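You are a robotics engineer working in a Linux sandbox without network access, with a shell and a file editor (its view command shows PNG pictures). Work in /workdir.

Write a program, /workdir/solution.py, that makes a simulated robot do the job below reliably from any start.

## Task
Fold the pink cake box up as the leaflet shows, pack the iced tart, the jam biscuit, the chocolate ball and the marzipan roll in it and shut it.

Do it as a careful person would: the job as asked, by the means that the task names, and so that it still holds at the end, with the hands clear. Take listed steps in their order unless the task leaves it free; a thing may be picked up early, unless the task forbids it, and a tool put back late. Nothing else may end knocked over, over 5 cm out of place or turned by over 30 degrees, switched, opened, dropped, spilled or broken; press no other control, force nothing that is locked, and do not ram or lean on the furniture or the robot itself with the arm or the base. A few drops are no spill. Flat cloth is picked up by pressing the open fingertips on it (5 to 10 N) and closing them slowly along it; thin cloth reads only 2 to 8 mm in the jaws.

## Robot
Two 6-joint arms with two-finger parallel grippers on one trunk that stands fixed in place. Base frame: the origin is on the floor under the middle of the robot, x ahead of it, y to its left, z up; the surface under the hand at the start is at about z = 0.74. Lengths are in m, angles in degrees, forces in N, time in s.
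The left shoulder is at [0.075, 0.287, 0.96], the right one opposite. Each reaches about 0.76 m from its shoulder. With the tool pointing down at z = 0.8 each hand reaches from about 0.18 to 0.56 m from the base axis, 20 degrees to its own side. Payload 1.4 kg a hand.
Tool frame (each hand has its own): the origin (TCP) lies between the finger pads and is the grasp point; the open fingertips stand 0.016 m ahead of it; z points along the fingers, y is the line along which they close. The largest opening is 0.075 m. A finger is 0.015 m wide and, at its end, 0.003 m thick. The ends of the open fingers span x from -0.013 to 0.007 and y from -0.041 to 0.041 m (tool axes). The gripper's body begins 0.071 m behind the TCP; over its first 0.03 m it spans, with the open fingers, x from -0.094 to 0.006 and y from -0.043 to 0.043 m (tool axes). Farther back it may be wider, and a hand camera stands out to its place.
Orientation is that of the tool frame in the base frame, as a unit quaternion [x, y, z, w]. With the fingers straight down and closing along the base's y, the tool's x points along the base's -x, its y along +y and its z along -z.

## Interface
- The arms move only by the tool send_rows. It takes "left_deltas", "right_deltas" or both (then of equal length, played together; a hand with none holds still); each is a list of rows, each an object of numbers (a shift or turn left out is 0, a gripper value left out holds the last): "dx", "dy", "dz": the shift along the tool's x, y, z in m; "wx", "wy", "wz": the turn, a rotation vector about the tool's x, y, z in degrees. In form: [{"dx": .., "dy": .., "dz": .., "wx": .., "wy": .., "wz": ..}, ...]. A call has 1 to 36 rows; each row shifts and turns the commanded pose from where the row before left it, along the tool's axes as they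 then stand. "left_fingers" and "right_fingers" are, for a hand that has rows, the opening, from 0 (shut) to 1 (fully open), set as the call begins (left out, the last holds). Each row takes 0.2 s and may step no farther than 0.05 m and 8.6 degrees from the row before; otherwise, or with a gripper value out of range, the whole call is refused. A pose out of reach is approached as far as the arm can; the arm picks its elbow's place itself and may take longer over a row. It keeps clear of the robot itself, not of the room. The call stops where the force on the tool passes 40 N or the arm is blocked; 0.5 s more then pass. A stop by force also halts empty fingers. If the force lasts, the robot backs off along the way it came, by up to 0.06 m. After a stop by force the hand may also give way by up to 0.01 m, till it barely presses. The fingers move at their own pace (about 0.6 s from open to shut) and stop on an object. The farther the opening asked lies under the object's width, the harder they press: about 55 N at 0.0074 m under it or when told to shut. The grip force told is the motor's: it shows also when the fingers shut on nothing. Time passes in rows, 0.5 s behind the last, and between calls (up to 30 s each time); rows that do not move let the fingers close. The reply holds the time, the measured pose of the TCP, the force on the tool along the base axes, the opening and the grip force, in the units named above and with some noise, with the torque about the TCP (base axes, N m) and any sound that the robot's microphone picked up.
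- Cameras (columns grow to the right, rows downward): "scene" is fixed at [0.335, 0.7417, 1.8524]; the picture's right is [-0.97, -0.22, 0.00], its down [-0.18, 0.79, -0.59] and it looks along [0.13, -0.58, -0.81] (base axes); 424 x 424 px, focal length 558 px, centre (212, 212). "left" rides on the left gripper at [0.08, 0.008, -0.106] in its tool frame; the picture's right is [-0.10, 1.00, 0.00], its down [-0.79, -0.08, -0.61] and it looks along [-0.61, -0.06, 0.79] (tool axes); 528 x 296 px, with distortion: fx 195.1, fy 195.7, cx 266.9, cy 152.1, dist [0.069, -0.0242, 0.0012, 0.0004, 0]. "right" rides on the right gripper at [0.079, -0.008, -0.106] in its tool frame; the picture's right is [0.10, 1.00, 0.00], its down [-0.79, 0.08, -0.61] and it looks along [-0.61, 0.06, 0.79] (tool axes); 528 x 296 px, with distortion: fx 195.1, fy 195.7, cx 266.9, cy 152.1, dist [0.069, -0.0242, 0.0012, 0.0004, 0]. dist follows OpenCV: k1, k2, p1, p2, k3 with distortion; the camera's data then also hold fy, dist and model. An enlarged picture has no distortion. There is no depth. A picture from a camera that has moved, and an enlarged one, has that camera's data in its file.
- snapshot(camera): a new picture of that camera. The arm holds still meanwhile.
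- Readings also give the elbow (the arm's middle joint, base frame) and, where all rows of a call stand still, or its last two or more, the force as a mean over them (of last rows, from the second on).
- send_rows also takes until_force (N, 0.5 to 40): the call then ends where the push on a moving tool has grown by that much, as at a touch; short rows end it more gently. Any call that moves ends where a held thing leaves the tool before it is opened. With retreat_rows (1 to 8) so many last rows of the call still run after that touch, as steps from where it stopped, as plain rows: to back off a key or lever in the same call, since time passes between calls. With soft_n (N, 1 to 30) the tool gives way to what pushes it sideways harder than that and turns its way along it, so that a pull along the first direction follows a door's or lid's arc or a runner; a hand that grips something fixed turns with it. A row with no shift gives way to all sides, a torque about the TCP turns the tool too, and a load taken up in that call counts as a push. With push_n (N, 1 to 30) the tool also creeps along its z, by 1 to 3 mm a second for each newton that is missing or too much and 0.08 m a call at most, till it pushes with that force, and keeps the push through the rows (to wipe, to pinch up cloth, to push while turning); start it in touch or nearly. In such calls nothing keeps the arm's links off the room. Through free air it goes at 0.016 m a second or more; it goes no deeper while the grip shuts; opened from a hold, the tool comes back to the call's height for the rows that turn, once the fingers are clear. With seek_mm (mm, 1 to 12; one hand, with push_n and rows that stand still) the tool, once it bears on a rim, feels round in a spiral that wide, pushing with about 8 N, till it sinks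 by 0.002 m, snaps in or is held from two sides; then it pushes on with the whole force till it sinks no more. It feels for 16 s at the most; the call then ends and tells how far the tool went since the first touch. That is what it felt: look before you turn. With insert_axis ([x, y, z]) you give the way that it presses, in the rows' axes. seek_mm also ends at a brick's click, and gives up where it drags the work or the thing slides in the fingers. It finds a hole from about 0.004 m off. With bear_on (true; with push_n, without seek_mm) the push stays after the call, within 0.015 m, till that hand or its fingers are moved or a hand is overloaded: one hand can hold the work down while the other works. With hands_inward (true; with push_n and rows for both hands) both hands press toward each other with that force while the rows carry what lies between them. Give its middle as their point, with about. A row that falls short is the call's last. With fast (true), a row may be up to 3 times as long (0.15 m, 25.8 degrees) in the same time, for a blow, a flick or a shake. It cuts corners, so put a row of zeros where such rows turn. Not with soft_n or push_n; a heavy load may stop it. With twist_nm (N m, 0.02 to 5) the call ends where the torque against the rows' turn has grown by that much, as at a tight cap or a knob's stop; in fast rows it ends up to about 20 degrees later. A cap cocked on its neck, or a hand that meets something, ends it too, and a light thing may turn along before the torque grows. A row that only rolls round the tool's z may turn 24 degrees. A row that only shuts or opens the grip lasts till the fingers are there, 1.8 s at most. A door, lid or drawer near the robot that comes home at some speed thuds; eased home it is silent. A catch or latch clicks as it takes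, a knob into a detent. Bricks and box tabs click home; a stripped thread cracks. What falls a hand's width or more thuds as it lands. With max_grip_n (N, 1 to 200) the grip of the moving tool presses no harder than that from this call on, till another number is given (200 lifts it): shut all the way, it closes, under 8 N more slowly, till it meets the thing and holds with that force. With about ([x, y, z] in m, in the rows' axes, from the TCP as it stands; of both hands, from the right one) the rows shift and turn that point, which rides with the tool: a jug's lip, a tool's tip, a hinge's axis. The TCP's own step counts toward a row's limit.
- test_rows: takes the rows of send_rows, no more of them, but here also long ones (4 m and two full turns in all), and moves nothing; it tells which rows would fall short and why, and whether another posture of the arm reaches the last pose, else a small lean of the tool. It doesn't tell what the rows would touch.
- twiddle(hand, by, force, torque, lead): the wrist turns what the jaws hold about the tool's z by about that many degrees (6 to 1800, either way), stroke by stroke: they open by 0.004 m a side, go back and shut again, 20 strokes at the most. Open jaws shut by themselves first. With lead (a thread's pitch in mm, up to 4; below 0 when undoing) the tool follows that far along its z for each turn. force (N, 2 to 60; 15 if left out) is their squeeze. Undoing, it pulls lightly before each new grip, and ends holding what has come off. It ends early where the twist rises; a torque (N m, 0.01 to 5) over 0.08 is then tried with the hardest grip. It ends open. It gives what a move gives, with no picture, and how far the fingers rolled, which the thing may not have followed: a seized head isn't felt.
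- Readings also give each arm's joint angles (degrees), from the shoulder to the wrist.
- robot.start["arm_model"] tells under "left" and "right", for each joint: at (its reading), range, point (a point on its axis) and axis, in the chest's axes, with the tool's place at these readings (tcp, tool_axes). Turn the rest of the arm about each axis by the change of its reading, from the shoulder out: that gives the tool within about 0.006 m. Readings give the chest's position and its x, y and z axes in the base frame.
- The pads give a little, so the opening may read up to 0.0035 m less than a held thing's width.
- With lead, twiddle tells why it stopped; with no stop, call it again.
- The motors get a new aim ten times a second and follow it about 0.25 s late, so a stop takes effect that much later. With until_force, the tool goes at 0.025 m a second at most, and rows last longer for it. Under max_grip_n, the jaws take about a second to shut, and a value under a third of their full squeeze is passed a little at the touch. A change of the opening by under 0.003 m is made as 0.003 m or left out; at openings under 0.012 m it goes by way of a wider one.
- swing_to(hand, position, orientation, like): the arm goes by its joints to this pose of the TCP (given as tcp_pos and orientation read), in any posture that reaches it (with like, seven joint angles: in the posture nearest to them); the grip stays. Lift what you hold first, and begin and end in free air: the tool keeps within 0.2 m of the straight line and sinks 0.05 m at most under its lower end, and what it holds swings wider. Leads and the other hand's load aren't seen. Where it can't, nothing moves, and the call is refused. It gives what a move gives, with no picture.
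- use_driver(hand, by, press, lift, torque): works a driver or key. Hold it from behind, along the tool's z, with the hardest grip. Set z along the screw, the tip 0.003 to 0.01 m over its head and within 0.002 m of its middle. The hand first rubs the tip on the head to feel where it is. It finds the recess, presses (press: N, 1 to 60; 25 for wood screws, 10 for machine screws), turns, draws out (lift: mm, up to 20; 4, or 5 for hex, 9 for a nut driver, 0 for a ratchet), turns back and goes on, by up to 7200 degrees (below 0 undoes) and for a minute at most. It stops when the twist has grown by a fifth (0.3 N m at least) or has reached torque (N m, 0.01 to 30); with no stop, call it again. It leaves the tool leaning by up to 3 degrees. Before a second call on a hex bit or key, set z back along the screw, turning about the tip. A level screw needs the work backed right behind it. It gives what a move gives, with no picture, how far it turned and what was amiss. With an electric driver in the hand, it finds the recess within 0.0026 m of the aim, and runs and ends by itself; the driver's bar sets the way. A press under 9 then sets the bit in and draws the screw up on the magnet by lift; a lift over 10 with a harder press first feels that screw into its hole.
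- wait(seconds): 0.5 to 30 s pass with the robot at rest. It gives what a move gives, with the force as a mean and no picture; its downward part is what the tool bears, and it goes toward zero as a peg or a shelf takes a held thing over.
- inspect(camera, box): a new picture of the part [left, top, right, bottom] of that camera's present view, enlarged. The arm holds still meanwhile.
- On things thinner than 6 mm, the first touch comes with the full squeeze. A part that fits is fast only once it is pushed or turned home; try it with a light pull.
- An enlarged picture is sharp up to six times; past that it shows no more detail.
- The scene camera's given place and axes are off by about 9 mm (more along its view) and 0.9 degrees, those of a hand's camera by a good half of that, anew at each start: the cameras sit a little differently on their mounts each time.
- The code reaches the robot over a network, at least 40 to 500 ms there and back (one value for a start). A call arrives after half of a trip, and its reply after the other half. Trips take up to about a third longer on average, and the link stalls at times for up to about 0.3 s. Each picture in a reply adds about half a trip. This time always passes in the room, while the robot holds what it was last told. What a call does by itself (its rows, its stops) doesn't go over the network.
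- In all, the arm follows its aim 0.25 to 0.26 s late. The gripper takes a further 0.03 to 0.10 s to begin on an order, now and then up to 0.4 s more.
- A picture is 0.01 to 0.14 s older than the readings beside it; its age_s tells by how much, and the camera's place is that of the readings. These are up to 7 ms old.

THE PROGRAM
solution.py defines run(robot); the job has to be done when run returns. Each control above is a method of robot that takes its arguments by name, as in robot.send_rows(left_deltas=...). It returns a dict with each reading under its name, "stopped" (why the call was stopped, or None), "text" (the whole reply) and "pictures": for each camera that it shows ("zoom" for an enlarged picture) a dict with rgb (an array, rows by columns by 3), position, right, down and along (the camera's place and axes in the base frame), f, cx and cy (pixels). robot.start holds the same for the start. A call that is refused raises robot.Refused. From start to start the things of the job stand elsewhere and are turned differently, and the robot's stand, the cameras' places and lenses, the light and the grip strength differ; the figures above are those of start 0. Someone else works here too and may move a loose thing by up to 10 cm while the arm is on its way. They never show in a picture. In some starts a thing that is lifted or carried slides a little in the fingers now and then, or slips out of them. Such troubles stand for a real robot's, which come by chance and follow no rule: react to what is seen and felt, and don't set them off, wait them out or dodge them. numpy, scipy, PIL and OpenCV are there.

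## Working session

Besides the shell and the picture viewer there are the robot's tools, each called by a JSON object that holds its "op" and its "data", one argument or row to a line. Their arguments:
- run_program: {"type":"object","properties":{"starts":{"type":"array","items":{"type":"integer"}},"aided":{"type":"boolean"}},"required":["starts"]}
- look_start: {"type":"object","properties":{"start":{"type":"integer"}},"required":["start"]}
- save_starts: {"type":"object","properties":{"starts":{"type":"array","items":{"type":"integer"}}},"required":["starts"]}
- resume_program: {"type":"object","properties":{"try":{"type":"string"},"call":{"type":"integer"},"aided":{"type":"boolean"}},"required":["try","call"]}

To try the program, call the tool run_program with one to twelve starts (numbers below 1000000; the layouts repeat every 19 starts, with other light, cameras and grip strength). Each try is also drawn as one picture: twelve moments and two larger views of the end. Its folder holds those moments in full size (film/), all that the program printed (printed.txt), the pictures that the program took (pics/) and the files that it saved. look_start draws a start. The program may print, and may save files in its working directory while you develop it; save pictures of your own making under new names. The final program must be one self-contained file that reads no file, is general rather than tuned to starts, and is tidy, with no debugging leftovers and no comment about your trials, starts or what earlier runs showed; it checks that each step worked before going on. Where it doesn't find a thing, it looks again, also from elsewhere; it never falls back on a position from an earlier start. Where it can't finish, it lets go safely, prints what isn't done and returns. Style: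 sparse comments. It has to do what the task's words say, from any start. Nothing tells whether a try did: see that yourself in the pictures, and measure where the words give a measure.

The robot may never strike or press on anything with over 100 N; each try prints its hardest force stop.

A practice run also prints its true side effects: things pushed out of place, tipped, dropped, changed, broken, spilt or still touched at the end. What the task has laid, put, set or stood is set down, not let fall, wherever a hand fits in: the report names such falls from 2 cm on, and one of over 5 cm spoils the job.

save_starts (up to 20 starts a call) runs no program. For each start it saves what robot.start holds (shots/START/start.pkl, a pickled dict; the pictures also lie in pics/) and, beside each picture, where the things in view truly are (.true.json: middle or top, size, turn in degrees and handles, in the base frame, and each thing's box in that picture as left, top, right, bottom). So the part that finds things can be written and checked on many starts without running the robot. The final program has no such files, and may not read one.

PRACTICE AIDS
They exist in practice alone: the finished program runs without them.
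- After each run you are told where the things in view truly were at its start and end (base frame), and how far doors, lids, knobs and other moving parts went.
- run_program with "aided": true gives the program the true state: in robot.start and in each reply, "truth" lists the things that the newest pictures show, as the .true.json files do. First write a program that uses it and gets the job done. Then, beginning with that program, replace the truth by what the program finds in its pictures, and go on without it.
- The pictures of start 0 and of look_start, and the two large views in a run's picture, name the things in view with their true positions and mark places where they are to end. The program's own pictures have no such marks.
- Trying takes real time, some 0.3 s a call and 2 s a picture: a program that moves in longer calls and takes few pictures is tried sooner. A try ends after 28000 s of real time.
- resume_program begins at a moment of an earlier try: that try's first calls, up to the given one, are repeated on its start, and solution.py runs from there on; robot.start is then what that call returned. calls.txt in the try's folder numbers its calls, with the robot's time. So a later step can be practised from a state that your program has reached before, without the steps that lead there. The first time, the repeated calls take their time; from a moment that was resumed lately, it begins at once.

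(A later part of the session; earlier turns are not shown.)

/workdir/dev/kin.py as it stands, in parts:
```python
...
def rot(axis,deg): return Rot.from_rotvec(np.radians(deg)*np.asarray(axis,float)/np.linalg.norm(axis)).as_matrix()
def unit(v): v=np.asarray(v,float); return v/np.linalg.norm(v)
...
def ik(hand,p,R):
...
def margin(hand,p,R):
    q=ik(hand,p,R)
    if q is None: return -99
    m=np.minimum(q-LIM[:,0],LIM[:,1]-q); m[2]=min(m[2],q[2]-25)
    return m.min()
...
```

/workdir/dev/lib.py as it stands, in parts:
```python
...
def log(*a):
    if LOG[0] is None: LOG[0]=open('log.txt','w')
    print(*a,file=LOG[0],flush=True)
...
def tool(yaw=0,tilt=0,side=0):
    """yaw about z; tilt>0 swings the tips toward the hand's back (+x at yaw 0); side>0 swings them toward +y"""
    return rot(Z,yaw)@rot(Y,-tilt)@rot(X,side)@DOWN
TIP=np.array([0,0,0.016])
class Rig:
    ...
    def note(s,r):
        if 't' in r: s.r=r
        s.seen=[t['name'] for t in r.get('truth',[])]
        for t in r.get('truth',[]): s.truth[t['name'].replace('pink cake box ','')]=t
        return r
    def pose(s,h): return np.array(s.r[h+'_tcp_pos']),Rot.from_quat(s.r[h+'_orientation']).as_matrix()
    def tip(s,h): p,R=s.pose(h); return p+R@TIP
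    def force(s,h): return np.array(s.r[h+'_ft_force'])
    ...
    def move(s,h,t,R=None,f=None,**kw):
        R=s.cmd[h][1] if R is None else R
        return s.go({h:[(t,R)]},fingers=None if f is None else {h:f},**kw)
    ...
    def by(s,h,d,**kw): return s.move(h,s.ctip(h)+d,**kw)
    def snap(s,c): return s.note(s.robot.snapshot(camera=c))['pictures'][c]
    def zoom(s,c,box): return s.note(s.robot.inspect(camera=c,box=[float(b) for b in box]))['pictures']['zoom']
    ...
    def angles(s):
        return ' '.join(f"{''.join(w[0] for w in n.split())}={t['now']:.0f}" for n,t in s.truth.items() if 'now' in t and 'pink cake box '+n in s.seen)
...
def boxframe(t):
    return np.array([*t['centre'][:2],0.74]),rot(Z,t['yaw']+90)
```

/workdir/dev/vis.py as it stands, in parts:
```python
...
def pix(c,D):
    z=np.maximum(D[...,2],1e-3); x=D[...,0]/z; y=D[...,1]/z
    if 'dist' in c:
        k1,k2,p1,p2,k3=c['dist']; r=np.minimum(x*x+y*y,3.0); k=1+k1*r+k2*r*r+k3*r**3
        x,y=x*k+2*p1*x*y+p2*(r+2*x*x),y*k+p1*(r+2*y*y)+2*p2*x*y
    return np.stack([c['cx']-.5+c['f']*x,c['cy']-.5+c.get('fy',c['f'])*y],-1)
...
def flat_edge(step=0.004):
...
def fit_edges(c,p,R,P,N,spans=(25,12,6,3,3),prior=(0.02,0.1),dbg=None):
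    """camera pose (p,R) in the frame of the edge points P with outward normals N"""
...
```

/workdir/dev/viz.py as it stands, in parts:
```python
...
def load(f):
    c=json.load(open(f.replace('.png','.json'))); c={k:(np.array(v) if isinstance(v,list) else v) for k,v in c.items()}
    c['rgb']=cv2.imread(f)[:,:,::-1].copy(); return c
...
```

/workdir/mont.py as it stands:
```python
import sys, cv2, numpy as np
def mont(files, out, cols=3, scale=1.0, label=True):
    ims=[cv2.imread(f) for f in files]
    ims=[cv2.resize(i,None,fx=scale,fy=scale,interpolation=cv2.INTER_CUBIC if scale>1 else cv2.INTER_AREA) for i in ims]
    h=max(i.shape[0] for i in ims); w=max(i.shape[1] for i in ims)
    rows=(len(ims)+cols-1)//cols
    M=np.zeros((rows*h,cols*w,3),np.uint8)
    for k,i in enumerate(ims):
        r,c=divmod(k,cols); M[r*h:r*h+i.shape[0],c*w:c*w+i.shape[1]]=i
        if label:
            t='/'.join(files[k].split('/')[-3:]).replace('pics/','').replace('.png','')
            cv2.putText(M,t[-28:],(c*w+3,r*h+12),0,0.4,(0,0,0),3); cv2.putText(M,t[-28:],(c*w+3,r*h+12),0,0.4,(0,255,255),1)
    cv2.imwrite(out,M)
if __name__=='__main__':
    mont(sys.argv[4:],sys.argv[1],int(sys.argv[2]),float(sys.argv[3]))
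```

View /workdir/tmp/a.png

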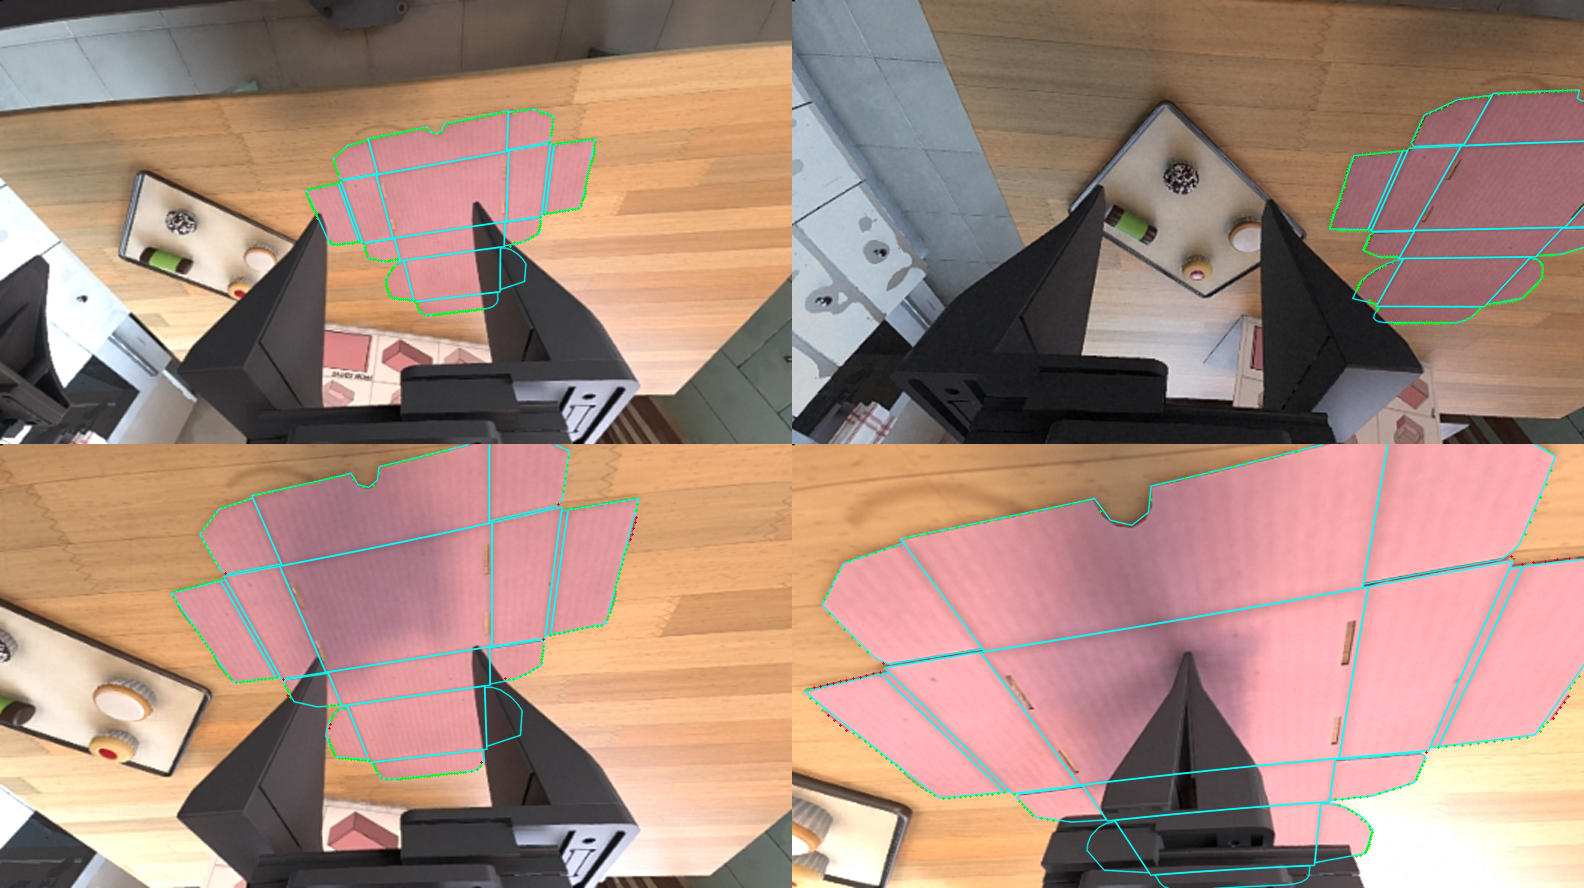

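```bash
cd /workdir/dev; cat > t4.py <<'EOF'
import pickle
from vis import *
np.set_printoptions(suppress=True,precision=3,linewidth=200)
for s in range(0,19,2):
    st=pickle.load(open(f'../shots/{s}/start.pkl','rb'))
    for h in ('left','right'):
        c=st['pictures'][h]; p=np.array(st[h+'_tcp_pos']); R=Rot.from_quat(st[h+'_orientation']).as_matrix()
        print(s,h,R.T@(c['position']-p),R.T@c['along'],R.T@c['right'],c['f'],c['cx'],c['cy'],c['dist'][:2],c['rgb'].shape)
EOF
python3 t4.py; cd ..; python3 mont.py tmp/a.png 4 0.75 shots/{1..16}/pics/000_left.png
```

```text
0 left [ 0.079  0.008 -0.106] [-0.61 -0.06  0.79] [-0.097  0.995  0.002] 195.1 266.9 152.1 [ 0.069 -0.024] (296, 528, 3)
0 right [ 0.079 -0.009 -0.107] [-0.611  0.059  0.79 ] [0.098 0.995 0.001] 195.1 266.9 152.1 [ 0.069 -0.024] (296, 528, 3)
2 left [ 0.08   0.007 -0.106] [-0.609 -0.058  0.791] [-0.097  0.995 -0.002] 195.1 266.9 152.1 [ 0.069 -0.024] (296, 528, 3)
2 right [ 0.08  -0.007 -0.107] [-0.608  0.061  0.792] [ 0.097  0.995 -0.002] 195.1 266.9 152.1 [ 0.069 -0.024] (296, 528, 3)
4 left [ 0.08   0.008 -0.106] [-0.61 -0.06  0.79] [-0.097  0.995  0.001] 195.1 266.9 152.1 [ 0.069 -0.024] (296, 528, 3)
4 right [ 0.08  -0.007 -0.107] [-0.609  0.058  0.791] [0.098 0.995 0.002] 195.1 266.9 152.1 [ 0.069 -0.024] (296, 528, 3)
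6 left [ 0.08   0.008 -0.106] [-0.61 -0.06  0.79] [-0.098  0.995  0.   ] 195.1 266.9 152.1 [ 0.069 -0.024] (296, 528, 3)
6 right [ 0.081 -0.007 -0.106] [-0.61   0.059  0.79 ] [0.098 0.995 0.001] 195.1 266.9 152.1 [ 0.069 -0.024] (296, 528, 3)
8 left [ 0.079  0.008 -0.106] [-0.61  -0.059  0.79 ] [-0.097  0.995 -0.001] 195.1 266.9 152.1 [ 0.069 -0.024] (296, 528, 3)
8 right [ 0.08  -0.008 -0.107] [-0.61   0.061  0.79 ] [ 0.098  0.995 -0.001] 195.1 266.9 152.1 [ 0.069 -0.024] (296, 528, 3)
10 left [ 0.08   0.008 -0.106] [-0.61  -0.061  0.79 ] [-0.098  0.995  0.001] 195.1 266.9 152.1 [ 0.069 -0.024] (296, 528, 3)
10 right [ 0.079 -0.008 -0.107] [-0.609  0.057  0.791] [0.096 0.995 0.002] 195.1 266.9 152.1 [ 0.069 -0.024] (296, 528, 3)
12 left [ 0.08   0.008 -0.106] [-0.611 -0.059  0.79 ] [-0.097  0.995 -0.   ] 195.1 266.9 152.1 [ 0.069 -0.024] (296, 528, 3)
12 right [ 0.079 -0.007 -0.107] [-0.61   0.059  0.79 ] [0.098 0.995 0.002] 195.1 266.9 152.1 [ 0.069 -0.024] (296, 528, 3)
14 left [ 0.08   0.007 -0.106] [-0.61  -0.059  0.79 ] [-0.097  0.995 -0.001] 195.1 266.9 152.1 [ 0.069 -0.024] (296, 528, 3)
14 right [ 0.08  -0.008 -0.107] [-0.61  0.06  0.79] [ 0.098  0.995 -0.001] 195.1 266.9 152.1 [ 0.069 -0.024] (296, 528, 3)
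16 left [ 0.08   0.008 -0.106] [-0.61  -0.061  0.79 ] [-0.099  0.995  0.001] 195.1 266.9 152.1 [ 0.069 -0.024] (296, 528, 3)
16 right [ 0.079 -0.008 -0.107] [-0.609  0.06   0.791] [ 0.098  0.995 -0.001] 195.1 266.9 152.1 [ 0.069 -0.024] (296, 528, 3)
18 left [ 0.079  0.008 -0.106] [-0.609 -0.058  0.791] [-0.096  0.995 -0.001] 195.1 266.9 152.1 [ 0.069 -0.024] (296, 528, 3)
18 right [ 0.079 -0.008 -0.106] [-0.609  0.061  0.791] [ 0.099  0.995 -0.001] 195.1 266.9 152.1 [ 0.069 -0.024] (296, 528, 3)
```

View /workdir/tmp/a.png

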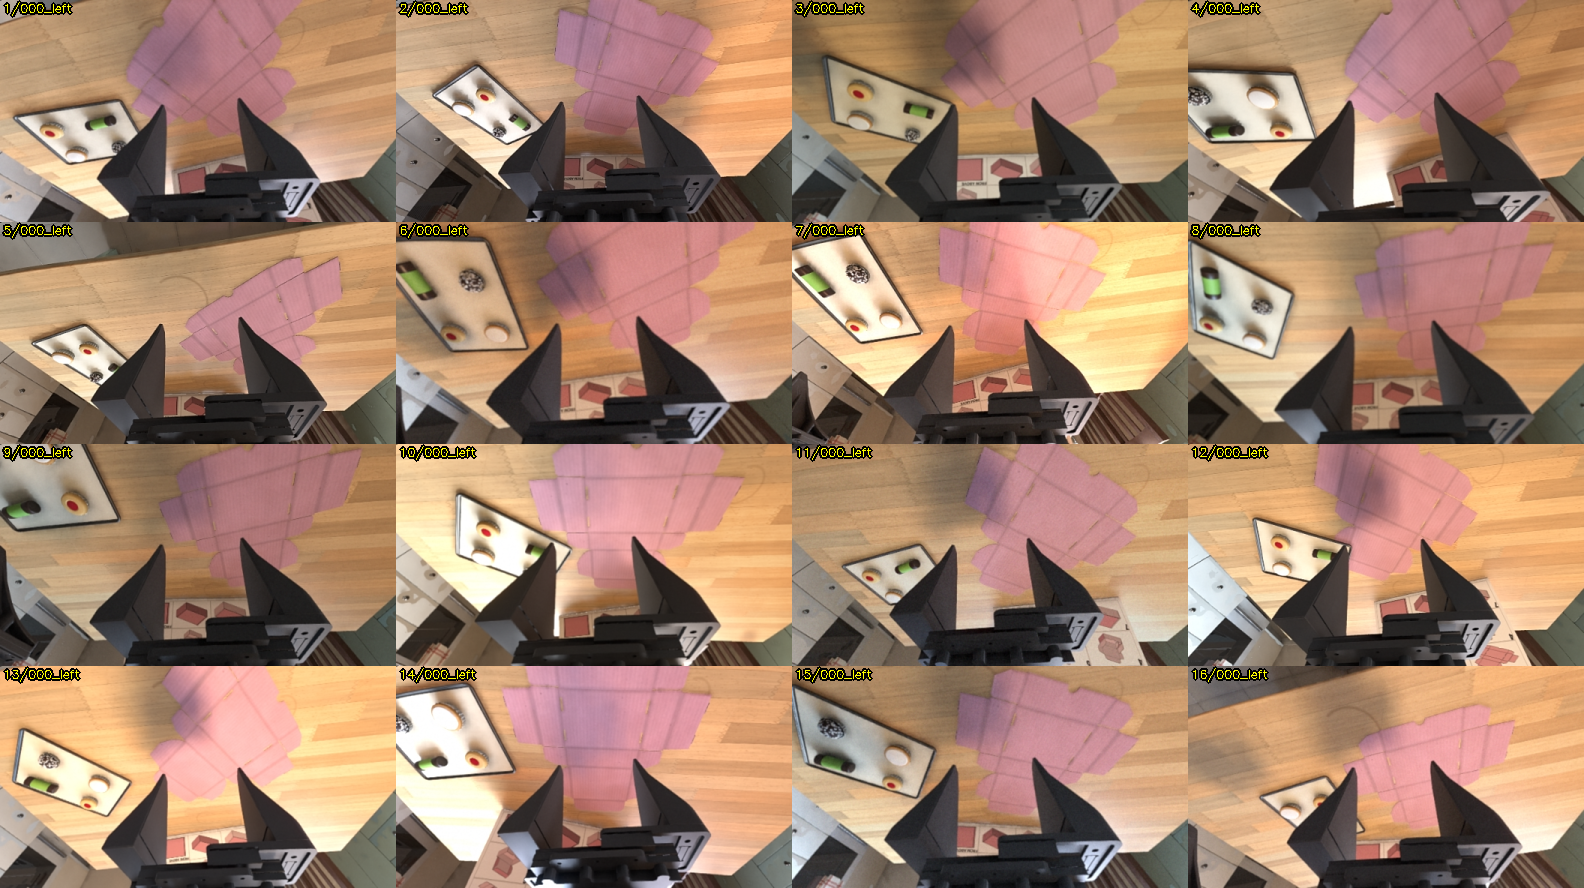

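```bash
cd /workdir/dev; cat >> vis.py <<'EOF'
def rays(c,uv):
    K=np.array([[c['f'],0,c['cx']-.5],[0,c.get('fy',c['f']),c['cy']-.5],[0,0,1]])
    q=cv2.undistortPoints(np.asarray(uv,float).reshape(-1,1,2),K,np.array(c.get('dist',[0.]*5),float)).reshape(-1,2)
    return np.c_[q,np.ones(len(q))]
MOUNT={h:(np.array([0.0797,0.0077*s,-0.1063]),None) for h,s in (('left',1),('right',-1))}
for h,s in (('left',1),('right',-1)):
    z=unit([-0.6097,-0.0597*s,0.7904]); x=unit([-0.0975*s,0.9952,0]); x=unit(x-z*(x@z)); MOUNT[h]=(MOUNT[h][0],np.c_[x,np.cross(z,x),z])
def finger_apexes(c,h,dbg=None):
    """pixels where the edges of each open finger's outline meet"""
    g=cv2.GaussianBlur(c['rgb'].astype(np.float32).max(2),(0,0),0.5); p,R=MOUNT[h]; out=[]
    for sy in (-1,1):
        u0,v0=pix(c,(np.array([0.006,0.039*sy,0.016])-p)@R).round().astype(int)
        roi=g[v0-22:v0+45,u0-35:u0+36]; lo=np.percentile(roi[-12:],10); hi=np.median(roi[:15])
        n,lab=cv2.connectedComponents((roi<lo+0.45*(hi-lo)).astype(np.uint8))
        ids=lab[-1][lab[-1]>0]
        if len(ids)==0: return None
        m=lab==np.bincount(ids).argmax(); top=np.flatnonzero(m.any(1))[0]
        if top<2 or top>42: return None
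        pts=[[],[]]
        for r in range(top+4,top+20):
            xs=np.flatnonzero(m[r]); 
            if len(xs)==0 or xs[0]<5 or xs[-1]>65: return None
            for k,(x,d) in enumerate(((xs[0],-1),(xs[-1],1))):
                pr=roi[r,x+d*np.arange(-2,5)]; a=min(pr[:3].min(),roi[r,xs].min()+15); b=pr[-2:].mean(); t=(a+b)/2
                j=np.flatnonzero(pr[:-1]<t)
                if len(j)==0 or b-a<25: return None
                j=j[-1]; pts[k].append((r,x+d*(j-2+(t-pr[j])/max(pr[j+1]-pr[j],1e-3))))
        ls=[np.polyfit(*np.array(q).T,1) for q in pts]
        if max(np.std(np.polyval(l,np.array(q)[:,0])-np.array(q)[:,1]) for l,q in zip(ls,pts))>0.5: return None
        r=(7.0-(ls[1][1]-ls[0][1]))/(ls[1][0]-ls[0][0])
        out.append((u0-35+(np.polyval(ls[0],r)+np.polyval(ls[1],r))/2,v0-22+r)); 
        if dbg is not None: dbg.append((r-top,ls[0][0],ls[1][0]))
    return np.array(out)
EOF
cat > t5.py <<'EOF'
import pickle
from vis import *
np.set_printoptions(suppress=True,precision=2,linewidth=200)
for h in ('left','right'):
  A=[]
  for s in range(19):
    st=pickle.load(open(f'../shots/{s}/start.pkl','rb')); c=st['pictures'][h]; d=[]
    a=finger_apexes(c,h,d)
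    if a is None: print(s,h,None); continue
    r=rays(c,a)@MOUNT[h][1].T
    k=np.linalg.lstsq(np.c_[-r[0],r[1]],[0,0.078,0],rcond=None)[0]
    kk=0.078/(r[1,1]/(r[1]@unit([-.52,0,.85]))-r[0,1]/(r[0]@unit([-.52,0,.85])))
    mid=MOUNT[h][0]+kk*(r[0]/(r[0]@unit([-.52,0,.85]))+r[1]/(r[1]@unit([-.52,0,.85])))/2
    A.append(mid*1000); 
    if h=='left': print(s,h,a.ravel(),mid*1000,np.ravel(d))
  print(h,np.mean(A,0),np.std(A,0))
EOF
python3 t5.py
```

```text
0 left None
1 left [216.06 142.14 319.51 133.78] [-2.08  0.09 16.26] [ 2.14 -0.68  0.13  2.78  0.03  0.8 ]
2 left None
3 left [214.9  140.81 322.42 132.71] [ 1.54  1.02 12.3 ] [ 1.81 -0.61  0.17  2.71  0.02  0.82]
4 left None
5 left [214.11 137.85 320.93 129.5 ] [ 2.9   0.34 14.4 ] [ 1.85 -0.71  0.14  2.5   0.    0.83]
6 left [214.15 137.85 323.31 128.66] [ 4.69  1.33 12.  ] [ 1.85 -0.68  0.14  2.66  0.01  0.85]
7 left [210.4  140.1  312.39 133.49] [-2.02 -4.7  18.5 ] [ 2.1  -0.72  0.13  3.49  0.04  0.72]
8 left [215.86 142.   327.68 133.97] [3.55 3.29 7.4 ] [ 2.   -0.7   0.13  1.97  0.    0.88]
9 left [214.49 136.19 323.19 127.7 ] [ 5.05  1.46 13.14] [ 2.19 -0.71  0.17  2.7  -0.    0.84]
10 left None
11 left None
12 left None
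13 left [217.65 146.69 319.43 138.87] [-6.38  0.28 16.07] [ 2.69 -0.63  0.1   2.87  0.04  0.77]
14 left [217.31 134.82 319.01 126.9 ] [ 0.68  0.68 21.78] [ 2.82 -0.7   0.13  2.9   0.02  0.84]
15 left [215.46 133.92 323.43 125.12] [ 5.87  1.99 15.02] [ 1.92 -0.72  0.14  3.12  0.    0.84]
16 left None
17 left [214.01 138.61 321.86 129.76] [ 3.33  0.66 12.99] [ 1.61 -0.7   0.14  2.76  0.    0.82]
18 left [204.53 140.29 320.13 131.46] [ 7.97 -2.74  4.23] [ 1.29 -0.77  0.18  2.46 -0.    0.81]
left [ 2.09  0.31 13.67] [3.84 2.03 4.45]
0 right None
1 right None
2 right None
3 right None
5 right None
6 right None
8 right None
10 right None
11 right None
12 right None
13 right None
14 right None
15 right None
17 right None
18 right None
right [20.55 -0.17 16.71] [24.15  0.48  7.81]
```

```bash
cd /workdir/dev; cat > t6.py <<'EOF'
import pickle
from vis import *
ims=[]
for s,h in ((0,'left'),(0,'right'),(2,'left'),(8,'right')):
    st=pickle.load(open(f'../shots/{s}/start.pkl','rb')); c=st['pictures'][h]
    im=c['rgb'][110:296,110:430,::-1]; im=(255*(im/255)**0.55).astype(np.uint8)
    ims.append(cv2.resize(im,None,fx=2.4,fy=2.4,interpolation=cv2.INTER_CUBIC))
cv2.imwrite('../tmp/a.png',np.vstack([np.hstack(ims[:2]),np.hstack(ims[2:])]))
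EOF
python3 t6.py
```

```text
(no output)
```

View /workdir/tmp/a.png

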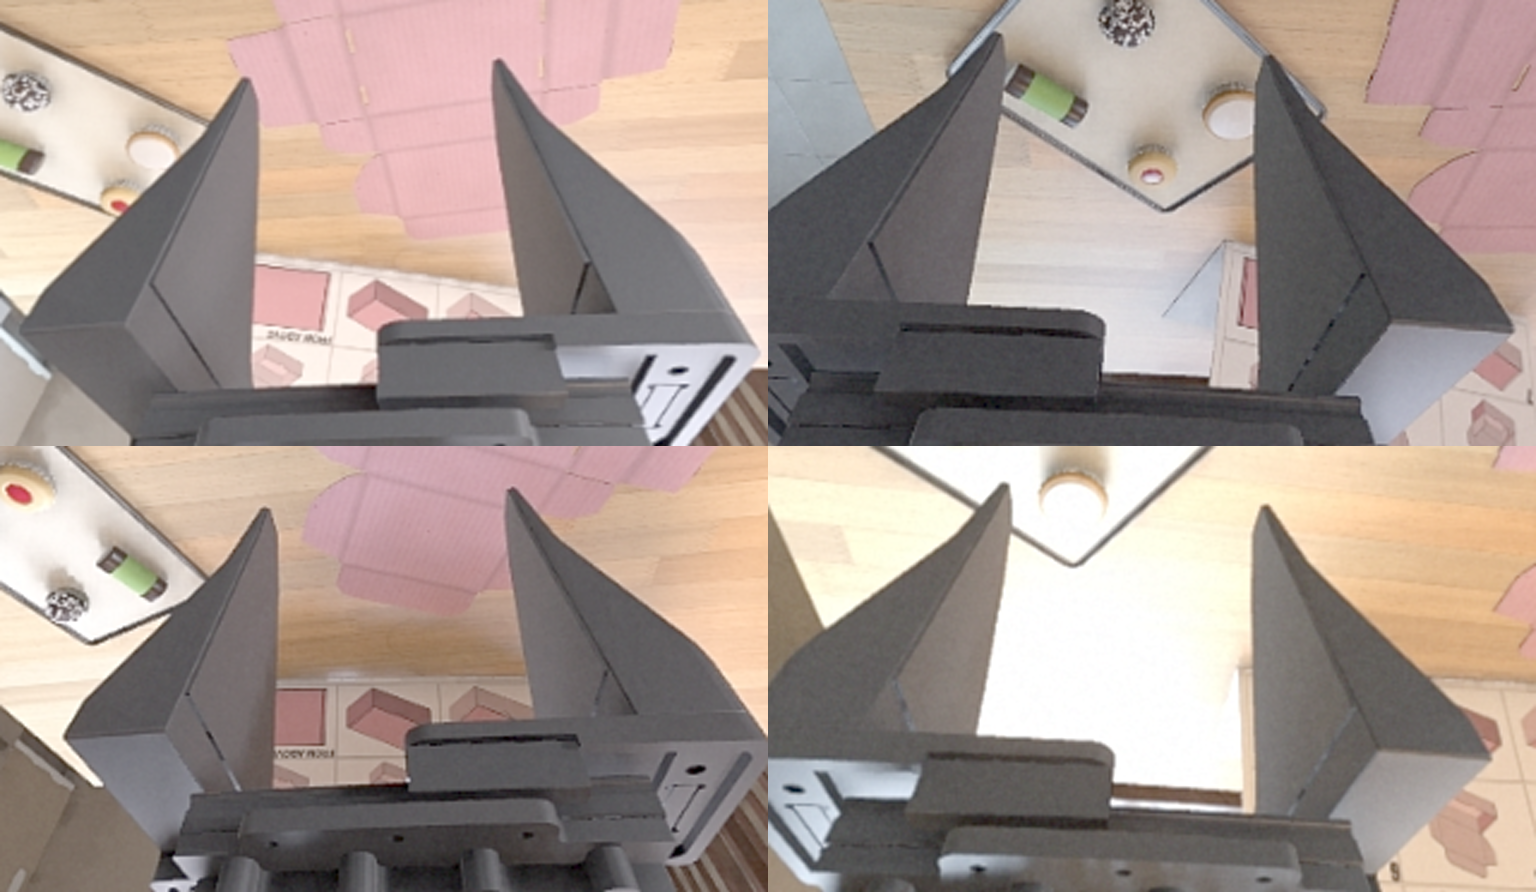

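```bash
cd /workdir/dev; cat >> lib.py <<'EOF'
from vis import *
EDGE=flat_edge()
APEX=np.array([0.003,0,0.014])
def calib(g,h):
    c=g.snap(h); a=finger_apexes(c,h)
    if not hasattr(g,'mount'): g.mount={k:MOUNT[k] for k in MOUNT}; g.frame={}
    if a is None: log('calib failed',h); return False
    r=rays(c,a)@MOUNT[h][1].T; d=unit(APEX-MOUNT[h][0]*[1,0,1]); r=r/(r@d)[:,None]
    k=0.0775/(r[1,1]-r[0,1]); g.mount[h]=(APEX-k*r.mean(0),MOUNT[h][1]); log('mount',h,g.mount[h][0]); return True
def locate(g,h,spans=(25,12,6,3,3),edge=None):
    c=g.snap(h); p,R=g.pose(h); mp,mR=g.mount[h]; o,B=g.frame[h]
    p0,R0=B.T@(p+R@mp-o),B.T@R@mR
    pc,Rc,n,rms=fit_edges(c,p0,R0,*(edge or EDGE),spans=spans)
    Rt=Rc@mR.T; tip=pc+Rt@(TIP-mp); B=R@Rt.T; g.frame[h]=(p+R@TIP-B@tip,B)
    log('  locate',h,n,round(rms,2),'tip',(tip*1000).round(1),'o',g.frame[h][0],'rot',Rot.from_matrix(B).as_rotvec(degrees=True).round(1))
    return tip
def W(g,h,p,R=None):
    o,B=g.frame[h]; t=o+B@(np.array(p,float)/1000)
    return t if R is None else (t,B@R)
def btip(g,h): o,B=g.frame[h]; return (B.T@(g.tip(h)-o)*1000).round(1)
def bgo(g,h,p,R,f=None,fix=0,**kw):
    t,Q=W(g,h,p,R); m=margin(h,t-Q@TIP,Q)
    if m<1: log('  margin',h,p,m,ik(h,t-Q@TIP,Q))
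    r=g.move(h,t,Q,f,**kw)
    for i in range(fix):
        e=t-g.tip(h)
        if np.linalg.norm(e)<0.001: break
        r=g.by(h,e)
    return r
def bby(g,h,d,**kw): return g.by(h,g.frame[h][1]@(np.array(d,float)/1000),**kw)
def look(g,h,tag=''):
    g.snap('scene'); t=g.truth['pink cake box']
    log(tag,'tip',btip(g,h),'F',g.force(h),'|',g.angles(),'| box',t['centre'],t['yaw'],t['tilt'])
EOF
cat > ../solution.py <<'EOF'
import sys; sys.path.insert(0,'/workdir/dev')
from lib import *
def run(robot):
    g=Rig(robot); g.scene=robot.start['pictures']['scene']
    o,B=boxframe(g.truth['pink cake box'])
    g.move('left',[0.42,0.25,0.88]); calib(g,'left')
    g.frame={h:(o,B) for h in ('left','right')}
    locate(g,'left')
    Rr=tool(45,30)
    bgo(g,'right',[30,-75,100],Rr); calib(g,'right'); locate(g,'right')
    bgo(g,'right',[30,-75,20],Rr,f=0); locate(g,'right'); bgo(g,'right',[30,-75,10],Rr,fix=1)
    bby(g,'right',[0,0,-20],until_force=5,step=0.004); look(g,'right','touch'); locate(g,'right')
    for i in range(3):
        bby(g,'right',[0,0,-3]); g.note(robot.wait(seconds=0.5)); look(g,'right','press'); locate(g,'right')
    for tilt in (8,25,45):
        R=rot(Y,-tilt)@tool(-90); off=R@np.array([0,-37.5,0]); off*=np.sign(off[0])
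        P=np.array([-110.5,70,0])+off
        bgo(g,'left',P+[-8,0,40],R); locate(g,'left'); bgo(g,'left',P+[-8,0,10],R,fix=1); locate(g,'left')
        log('tilt',tilt,'edge P',P)
        bby(g,'left',[0,0,-20],until_force=4,step=0.004); look(g,'left','touch')
        bby(g,'left',[0,0,-3]); look(g,'left','press'); tip=locate(g,'left')*1000
        bby(g,'left',[P[0]-tip[0],0,0],step=0.004); look(g,'left','edge')
        for i in range(3):
            bby(g,'left',[4,0,0]); look(g,'left','push'); locate(g,'left')
        for i in range(3):
            bby(g,'left',[0,0,6]); look(g,'left','lift')
        g.zoom('left',[150,80,380,210])
        bby(g,'left',[-30,0,0]); look(g,'left','off'); bby(g,'left',[0,0,30])
EOF
```

```text
(no output)
```

{"op": "run_program", "data": {
  "starts": [0],
  "aided": true
}}

```text
start 0: the program ran to its end; ended at 75 s after 118 calls; force stops 0; side effects: none; picture: runs/006_start0/film.png
truly, at the start (base frame, m): pink cake box middle [0.407, 0.15, 0.741], turned -84.0 degrees; iced tart middle [0.486, -0.153, 0.756], turned -41.0 degrees; pink cake box inside top [0.411, 0.15, 0.742], turned -84.0 degrees; jam biscuit middle [0.558, -0.216, 0.756], turned -41.0 degrees; chocolate ball middle [0.407, -0.244, 0.759], turned -41.0 degrees; marzipan roll middle [0.48, -0.307, 0.756], turned -35.0 degrees; cake sheet middle [0.483, -0.23, 0.744], turned -41.0 degrees; pink cake box front wall middle [0.323, 0.141, 0.741], turned to 0.0 degrees (shut 90.0, open 0.0); pink cake box right front ear middle [0.337, 0.028, 0.741], turned to -0.0 degrees (shut 90.0, open 0.0); pink cake box left front ear middle [0.312, 0.254, 0.741], turned to -0.0 degrees (shut 90.0, open 0.0); pink cake box right inner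 wall middle [0.426, -0.022, 0.741], turned to 0.0 degrees (shut 90.0, open 0.0); pink cake box right outer wall middle [0.42, 0.034, 0.741], turned to -0.0 degrees (shut 90.0, open 0.0); pink cake box right wall top middle [0.423, 0.005, 0.741], turned to 0.0 degrees (shut 90.0, open 0.0); pink cake box left outer wall middle [0.394, 0.266, 0.741], turned to -0.0 degrees (shut 90.0, open 0.0); pink cake box left wall top middle [0.391, 0.294, 0.741], turned to 0.0 degrees (shut 90.0, open 0.0); pink cake box back wall middle [0.491, 0.159, 0.741], turned to -0.0 degrees (shut 90.0, open 0.0)
truly, at the end (base frame, m): pink cake box middle [0.411, 0.152, 0.741], turned -85.0 degrees; iced tart middle [0.486, -0.153, 0.756], turned -41.0 degrees; pink cake box inside top [0.415, 0.152, 0.742], turned -85.0 degrees; jam biscuit middle [0.558, -0.216, 0.756], turned -41.0 degrees; marzipan roll middle [0.48, -0.307, 0.756], turned -35.0 degrees; pink cake box right outer wall middle [0.421, 0.035, 0.741], turned to 0.0 degrees (shut 90.0, open 0.0); pink cake box right back ear middle [0.504, 0.045, 0.741], turned to 0.0 degrees (shut 90.0, open 0.0); pink cake box right wall top middle [0.424, 0.007, 0.741], turned to -0.0 degrees (shut 90.0, open 0.0); pink cake box back wall middle [0.495, 0.159, 0.741], turned to -0.0 degrees (shut 90.0, open 0.0); pink cake box right inner wall middle [0.426, -0.021, 0.741], turned to -0.0 degrees (shut 90.0, open 0.0); pink cake box left front ear middle [0.318, 0.258, 0.741], turned to -0.0 degrees (shut 90.0, open 0.0); pink cake box front wall middle [0.327, 0.144, 0.741], turned to 0.0 degrees (shut 90.0, open 0.0); pink cake box right front ear middle [0.338, 0.031, 0.741], turned to 0.0 degrees (shut 90.0, open 0.0); pink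 cake box right lid wing middle [0.589, 0.065, 0.741], turned to 0.0 degrees (shut 90.0, open 0.0); pink cake box left outer wall middle [0.4, 0.268, 0.741], turned to 0.0 degrees (shut 90.0, open 0.0); pink cake box lid middle [0.578, 0.167, 0.741], turned to 0.0 degrees (shut 90.0, open 0.0)
truly, parts that move: pink cake box front wall turns from 90 (shut) to 0 (open) degrees: 0 at the start, 0 to 0 on the way, 0 at the end; pink cake box right front ear turns from 90 (shut) to 0 (open) degrees: -0 at the start, -0 to -0 on the way, 0 at the end; pink cake box left front ear turns from 90 (shut) to 0 (open) degrees: -0 at the start, -0 to -0 on the way, -0 at the end; pink cake box right inner wall turns from 90 (shut) to 0 (open) degrees: 0 at the start, 0 to 0 on the way, -0 at the end; pink cake box right outer wall turns from 90 (shut) to 0 (open) degrees: -0 at the start, -0 to -0 on the way, 0 at the end; pink cake box right wall top turns from 90 (shut) to 0 (open) degrees: 0 at the start, 0 to 0 on the way, -0 at the end; pink cake box left outer wall turns from 90 (shut) to 0 (open) degrees: -0 at the start, -0 to -0 on the way, 0 at the end; pink cake box left wall top turns from 90 (shut) to 0 (open) degrees: 0 at the start, 0 to 0 on the way, -0 at the end
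```

```bash
cd /workdir; cat $(ls -d runs/* | tail -1)/log.txt | cut -c1-220
```

```text
mount left [ 0.0841  0.0095 -0.1042]
  locate left 206 0.39 tip [ 22.1  99.  140.7] o [0.4077 0.1538 0.7386] rot [ 1.  -0.8  5.2]
mount right [ 0.0729 -0.0041 -0.1001]
  locate right 210 0.36 tip [ 26.  -76.6  99.8] o [0.4053 0.149  0.7413] rot [-0.2  1.   8.3]
  locate right 189 0.37 tip [ 25.9 -74.2  21.2] o [0.409  0.1496 0.7416] rot [-0.1  1.   8.5]
  stop: stopped in row 4 (right hand): the force on the tool changed by as much as was asked; the commanded pose now lies on the row's line, as far along as t
touch tip [ 30.6 -74.4   5.5] F [ 2.5  2.8 -2.4] | fw=-0 rfe=0 riw=-0 row=0 rwt=-0 low=-0 lwt=0 bw=0 l=-0 rbe=0 rlw=0 | box [0.407, 0.15, 0.741] -84.0 0
  locate right 167 0.34 tip [ 30.5 -74.    4.8] o [0.4093 0.1492 0.7425] rot [-0.   1.   8.4]
press tip [ 31.5 -73.    5.3] F [-0.3  0.4  0.6] | fw=0 rfe=0 riw=-0 row=0 rwt=-0 low=-0 lwt=0 bw=0 l=-0 rbe=0 rlw=0 | box [0.407, 0.15, 0.741] -84.0 0
  locate right 168 0.32 tip [ 31.8 -73.2   5.6] o [0.4088 0.1493 0.742 ] rot [-0.2  1.1  8.5]
press tip [ 31.9 -73.    4.5] F [-0.1 -0.2  1.3] | fw=0 rfe=0 riw=-0 row=0 rwt=-0 low=-0 lwt=-0 bw=0 l=-0 rbe=0 rlw=0 | box [0.407, 0.15, 0.741] -84.0 0
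  locate right 165 0.31 tip [ 32.1 -72.8   4.6] o [0.4087 0.1491 0.7418] rot [-0.2  1.1  8.5]
press tip [ 33.  -72.2   4.7] F [-1.6 -0.8  0.4] | fw=0 rfe=0 riw=-0 row=0 rwt=-0 low=-0 lwt=0 bw=-0 l=0 rbe=0 rlw=0 | box [0.407, 0.15, 0.741] -84.0 0
  locate right 165 0.3 tip [ 32.6 -72.5   4.7] o [0.4091 0.1495 0.7419] rot [-0.1  1.   8.5]
  locate left 141 0.32 tip [-78.7  82.1  43.1] o [0.4075 0.1438 0.7422] rot [ 0.4 -1.6  5.3]
  locate left 114 0.25 tip [-81.4  71.5  13.8] o [0.4069 0.1435 0.7422] rot [ 0.4 -1.5  5.3]
tilt 8 edge P [-73.3649  70.       5.219 ]
  stop: stopped in row 4 (left hand): the force on the tool changed by as much as was asked; the commanded pose now lies on the row's line, as far along as th
touch tip [-80.6  70.6   7.4] F [-0.3  0.1  0.2] | fw=0 rfe=0 lfe=-0 riw=-0 row=0 rwt=-0 low=0 lwt=-0 bw=0 liw=-0 rbe=0 | box [0.407, 0.15, 0.741] -84.0 0
press tip [-79.7  71.3   6.8] F [-0.7 -0.2  4.4] | fw=0 rfe=0 lfe=-0 riw=-0 row=0 rwt=-0 low=0 lwt=-0 bw=0 liw=-0 rbe=0 | box [0.407, 0.15, 0.741] -84.0 0
  locate left 108 0.26 tip [-79.8  70.3   7.5] o [0.4071 0.1449 0.7417] rot [ 0.3 -1.5  5.6]
edge tip [-79.2  70.8   7. ] F [-2.1  0.3  4.6] | fw=0 rfe=-0 lfe=-0 riw=-0 row=0 rwt=-0 low=0 lwt=-0 bw=-0 liw=-0 rbe=0 | box [0.407, 0.15, 0.741] -84.0 0
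push tip [-78.9  70.7   6.2] F [-3.5 -0.1  5.1] | fw=0 rfe=-0 lfe=-0 riw=-0 row=0 rwt=-0 low=0 lwt=-0 bw=-0 liw=-0 rbe=0 | box [0.407, 0.15, 0.741] -84.0 0
  locate left 102 0.3 tip [-79.4  70.3   6.6] o [0.4077 0.1454 0.7415] rot [ 0.2 -1.5  5.6]
push tip [-79.2  70.4   6.1] F [-4.5 -0.3  4.5] | fw=0 rfe=-0 lfe=-0 riw=-0 row=0 rwt=-0 low=0 lwt=-0 bw=-0 liw=-0 rbe=0 | box [0.407, 0.15, 0.741] -84.0 0
  locate left 100 0.26 tip [-79.3  70.3   6.1] o [0.4078 0.1454 0.7417] rot [ 0.2 -1.7  5.6]
push tip [-78.8  70.7   5.3] F [-4.8 -1.1  4.6] | fw=0 rfe=-0 lfe=-0 riw=-0 row=0 rwt=-0 low=0 lwt=-0 bw=-0 liw=-0 rbe=0 | box [0.407, 0.15, 0.741] -84.0 0
  locate left 99 0.27 tip [-78.9  70.5   5.6] o [0.4079 0.1457 0.7411] rot [ 0.3 -1.5  5.6]
lift tip [-69.4  71.1   8.5] F [-0.7 -1.2 -0.9] | fw=-0 rfe=-0 lfe=-0 riw=-0 row=0 rwt=-0 low=0 lwt=-0 bw=0 liw=-0 rbe=0 | box [0.41, 0.151, 0.741] -85.0 0
lift tip [-65.   68.7  15.2] F [-0.6 -0.2 -0.9] | fw=-0 rfe=-0 lfe=0 riw=-0 row=0 rwt=-0 low=0 lwt=-0 bw=0 liw=-0 rbe=0 | box [0.411, 0.152, 0.741] -85.0 0
lift tip [-65.1  68.6  20. ] F [-1.  -0.9 -1.1] | fw=-0 rfe=-0 lfe=0 riw=-0 row=0 rwt=-0 low=0 lwt=-0 bw=-0 liw=-0 rbe=0 | box [0.411, 0.152, 0.741] -85.0 0
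off tip [-91.9  68.5  21.3] F [ 4.  -1.8 -2.8] | fw=-0 rfe=-0 lfe=0 riw=-0 row=0 rwt=-0 low=0 lwt=-0 bw=-0 rbe=0 rlw=0 | box [0.411, 0.152, 0.741] -85.0 0
  locate left 221 0.33 tip [-88.3  69.1  51.5] o [0.4113 0.1453 0.7445] rot [ 0.3 -1.6  4.7]
  locate left 176 0.24 tip [-83.9  69.8  25.7] o [0.4114 0.1462 0.744 ] rot [ 0.4 -1.6  4.9]
tilt 25 edge P [-76.5135  70.      15.8482]
  stop: stopped in row 4 (left hand): the force on the tool changed by as much as was asked; the commanded pose now lies on the row's line, as far along as th
touch tip [-84.8  71.9  18.4] F [-1.1 -0.2  0.7] | fw=0 rfe=0 lfe=0 riw=-0 row=0 rwt=-0 low=0 lwt=-0 bw=-0 liw=-0 rbe=0 | box [0.411, 0.152, 0.741] -85.0 0
press tip [-84.3  70.7  18.3] F [-2.   1.1  6.8] | fw=0 rfe=0 lfe=0 riw=-0 row=0 rwt=-0 low=0 lwt=-0 bw=-0 liw=-0 rbe=0 | box [0.411, 0.152, 0.741] -85.0 0
  locate left 177 0.24 tip [-83.5  70.9  18.6] o [0.4105 0.1459 0.7435] rot [ 0.5 -1.5  4.8]
edge tip [-82.4  71.4  17.7] F [-5.8 -0.4  9.5] | fw=0 rfe=0 lfe=0 riw=-0 row=0 rwt=-0 low=0 lwt=-0 bw=-0 liw=-0 rbe=0 | box [0.411, 0.152, 0.741] -85.0 0
push tip [-81.8  71.8  17. ] F [-8.  -1.7 10.1] | fw=0 rfe=0 lfe=0 riw=-0 row=0 rwt=-0 low=0 lwt=-0 bw=-0 liw=-0 rbe=0 | box [0.411, 0.152, 0.741] -85.0 0
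  locate left 171 0.25 tip [-82.8  70.6  17.3] o [0.4115 0.1474 0.7434] rot [ 0.5 -1.6  4.9]
push tip [-82.2  70.7  16.6] F [-8.  -1.3 13.4] | fw=0 rfe=0 lfe=0 riw=-0 row=0 rwt=-0 low=0 lwt=-0 bw=-0 liw=-0 rbe=0 | box [0.411, 0.152, 0.741] -85.0 0
  locate left 167 0.25 tip [-82.5  70.4  16.8] o [0.4117 0.1475 0.7434] rot [ 0.5 -1.7  4.8]
push tip [-82.1  70.5  16. ] F [-9.1 -2.4 14.7] | fw=0 rfe=0 lfe=0 riw=-0 row=0 rwt=-0 low=0 lwt=-0 bw=-0 liw=-0 rbe=0 | box [0.411, 0.152, 0.741] -85.0 0
  locate left 158 0.24 tip [-82.3  70.4  16.3] o [0.412  0.1477 0.7431] rot [ 0.5 -1.7  4.9]
lift tip [-82.2  70.2  16.7] F [-4.9 -2.8  6.5] | fw=0 rfe=0 lfe=0 riw=0 row=0 rwt=-0 low=0 lwt=-0 bw=-0 liw=-0 rbe=0 | box [0.411, 0.152, 0.741] -85.0 0
lift tip [-71.6  71.2  24.2] F [ 0.3  0.6 -3. ] | fw=0 rfe=0 lfe=0 riw=0 row=0 rwt=-0 low=0 lwt=-0 bw=-0 liw=-0 rbe=0 | box [0.411, 0.152, 0.741] -85.0 0
lift tip [-68.   69.3  31.1] F [-0.6  0.4 -0.9] | fw=0 rfe=0 lfe=0 riw=0 row=0 rwt=-0 low=0 lwt=-0 bw=-0 liw=-0 rbe=0 | box [0.411, 0.152, 0.741] -85.0 0
off tip [-95.3  69.3  33.9] F [ 2.2  0.5 -2.3] | fw=0 rfe=0 lfe=0 riw=0 row=-0 rwt=-0 low=0 lwt=-0 bw=-0 rbe=0 rlw=0 | box [0.411, 0.152, 0.741] -85.0 0
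  locate left 219 0.32 tip [-88.6  70.2  63.8] o [0.4105 0.1458 0.7456] rot [ 0.1 -1.4  5.1]
  locate left 227 0.34 tip [-89.9  68.6  36.9] o [0.4093 0.1454 0.7449] rot [ 0.2 -1.4  5.1]
tilt 45 edge P [-83.9835  70.      26.5165]
  stop: stopped in row 3 (left hand): the force on the tool changed by as much as was asked; the commanded pose now lies on the row's line, as far along as th
touch tip [-91.4  69.4  31.8] F [-0.2 -0.3 -0.7] | fw=0 rfe=0 lfe=0 riw=0 row=0 rwt=-0 low=0 lwt=-0 bw=0 rbe=0 rlw=0 | box [0.411, 0.152, 0.741] -85.0 0
press tip [-91.3  69.2  29.9] F [-2.3  0.6  4.7] | fw=0 rfe=0 lfe=0 riw=0 row=0 rwt=-0 low=0 lwt=-0 bw=-0 rbe=0 rlw=0 | box [0.411, 0.152, 0.741] -85.0 0
  locate left 213 0.28 tip [-91.5  69.   29.9] o [0.4096 0.1457 0.745 ] rot [ 0.1 -1.4  5.2]
edge tip [-90.2  69.9  29.7] F [-10.3  -1.6  10.3] | fw=0 rfe=0 lfe=0 riw=-0 row=0 rwt=-0 low=0 lwt=-0 bw=-0 rbe=0 rlw=0 | box [0.411, 0.152, 0.741] -85.0 0
push tip [-89.7  69.6  29.6] F [-15.5  -3.   13.9] | fw=0 rfe=0 lfe=0 riw=0 row=0 rwt=-0 low=0 lwt=-0 bw=-0 rbe=0 rlw=0 | box [0.411, 0.152, 0.741] -85.0 0
  locate left 193 0.26 tip [-90.9  67.5  29.8] o [0.4109 0.1484 0.7448] rot [ 0.2 -1.4  5.5]
push tip [-90.   67.6  29.2] F [-18.4  -2.3  19.7] | fw=0 rfe=0 lfe=0 riw=0 row=0 rwt=-0 low=0 lwt=-0 bw=-0 rbe=0 rlw=0 | box [0.411, 0.152, 0.741] -85.0 0
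  locate left 195 0.28 tip [-90.3  67.2  29.3] o [0.4113 0.149  0.7448] rot [ 0.2 -1.4  5.6]
push tip [-89.7  67.   29. ] F [-24.6  -3.9  24.6] | fw=0 rfe=0 lfe=0 riw=0 row=0 rwt=-0 low=0 lwt=-0 bw=-0 rbe=0 rlw=0 | box [0.411, 0.152, 0.741] -85.0 0
  locate left 190 0.27 tip [-90.2  66.8  29.2] o [0.4118 0.1492 0.7445] rot [ 0.2 -1.5  5.6]
lift tip [-89.8  66.9  29. ] F [-16.   -3.5  13.3] | fw=0 rfe=0 lfe=0 riw=0 row=0 rwt=-0 low=0 lwt=-0 bw=-0 rbe=0 rlw=0 | box [0.411, 0.152, 0.741] -85.0 0
lift tip [-76.6  67.9  37.2] F [-0.9 -0.7 -1.2] | fw=0 rfe=0 lfe=0 riw=0 row=0 rwt=-0 low=0 lwt=-0 bw=0 liw=-0 rbe=0 | box [0.411, 0.152, 0.741] -85.0 0
lift tip [-75.3  66.2  45.8] F [ 0.3  0.5 -1.9] | fw=0 rfe=0 lfe=0 riw=0 row=0 rwt=-0 low=0 lwt=-0 bw=-0 rbe=0 rlw=0 | box [0.411, 0.152, 0.741] -85.0 0
off tip [-103.4   66.    45.9] F [ 1.3  0.6 -1. ] | fw=0 rfe=0 lfe=0 riw=-0 row=0 rwt=-0 low=0 lwt=-0 bw=-0 rbe=0 rlw=0 | box [0.411, 0.152, 0.741] -85.0 0
```

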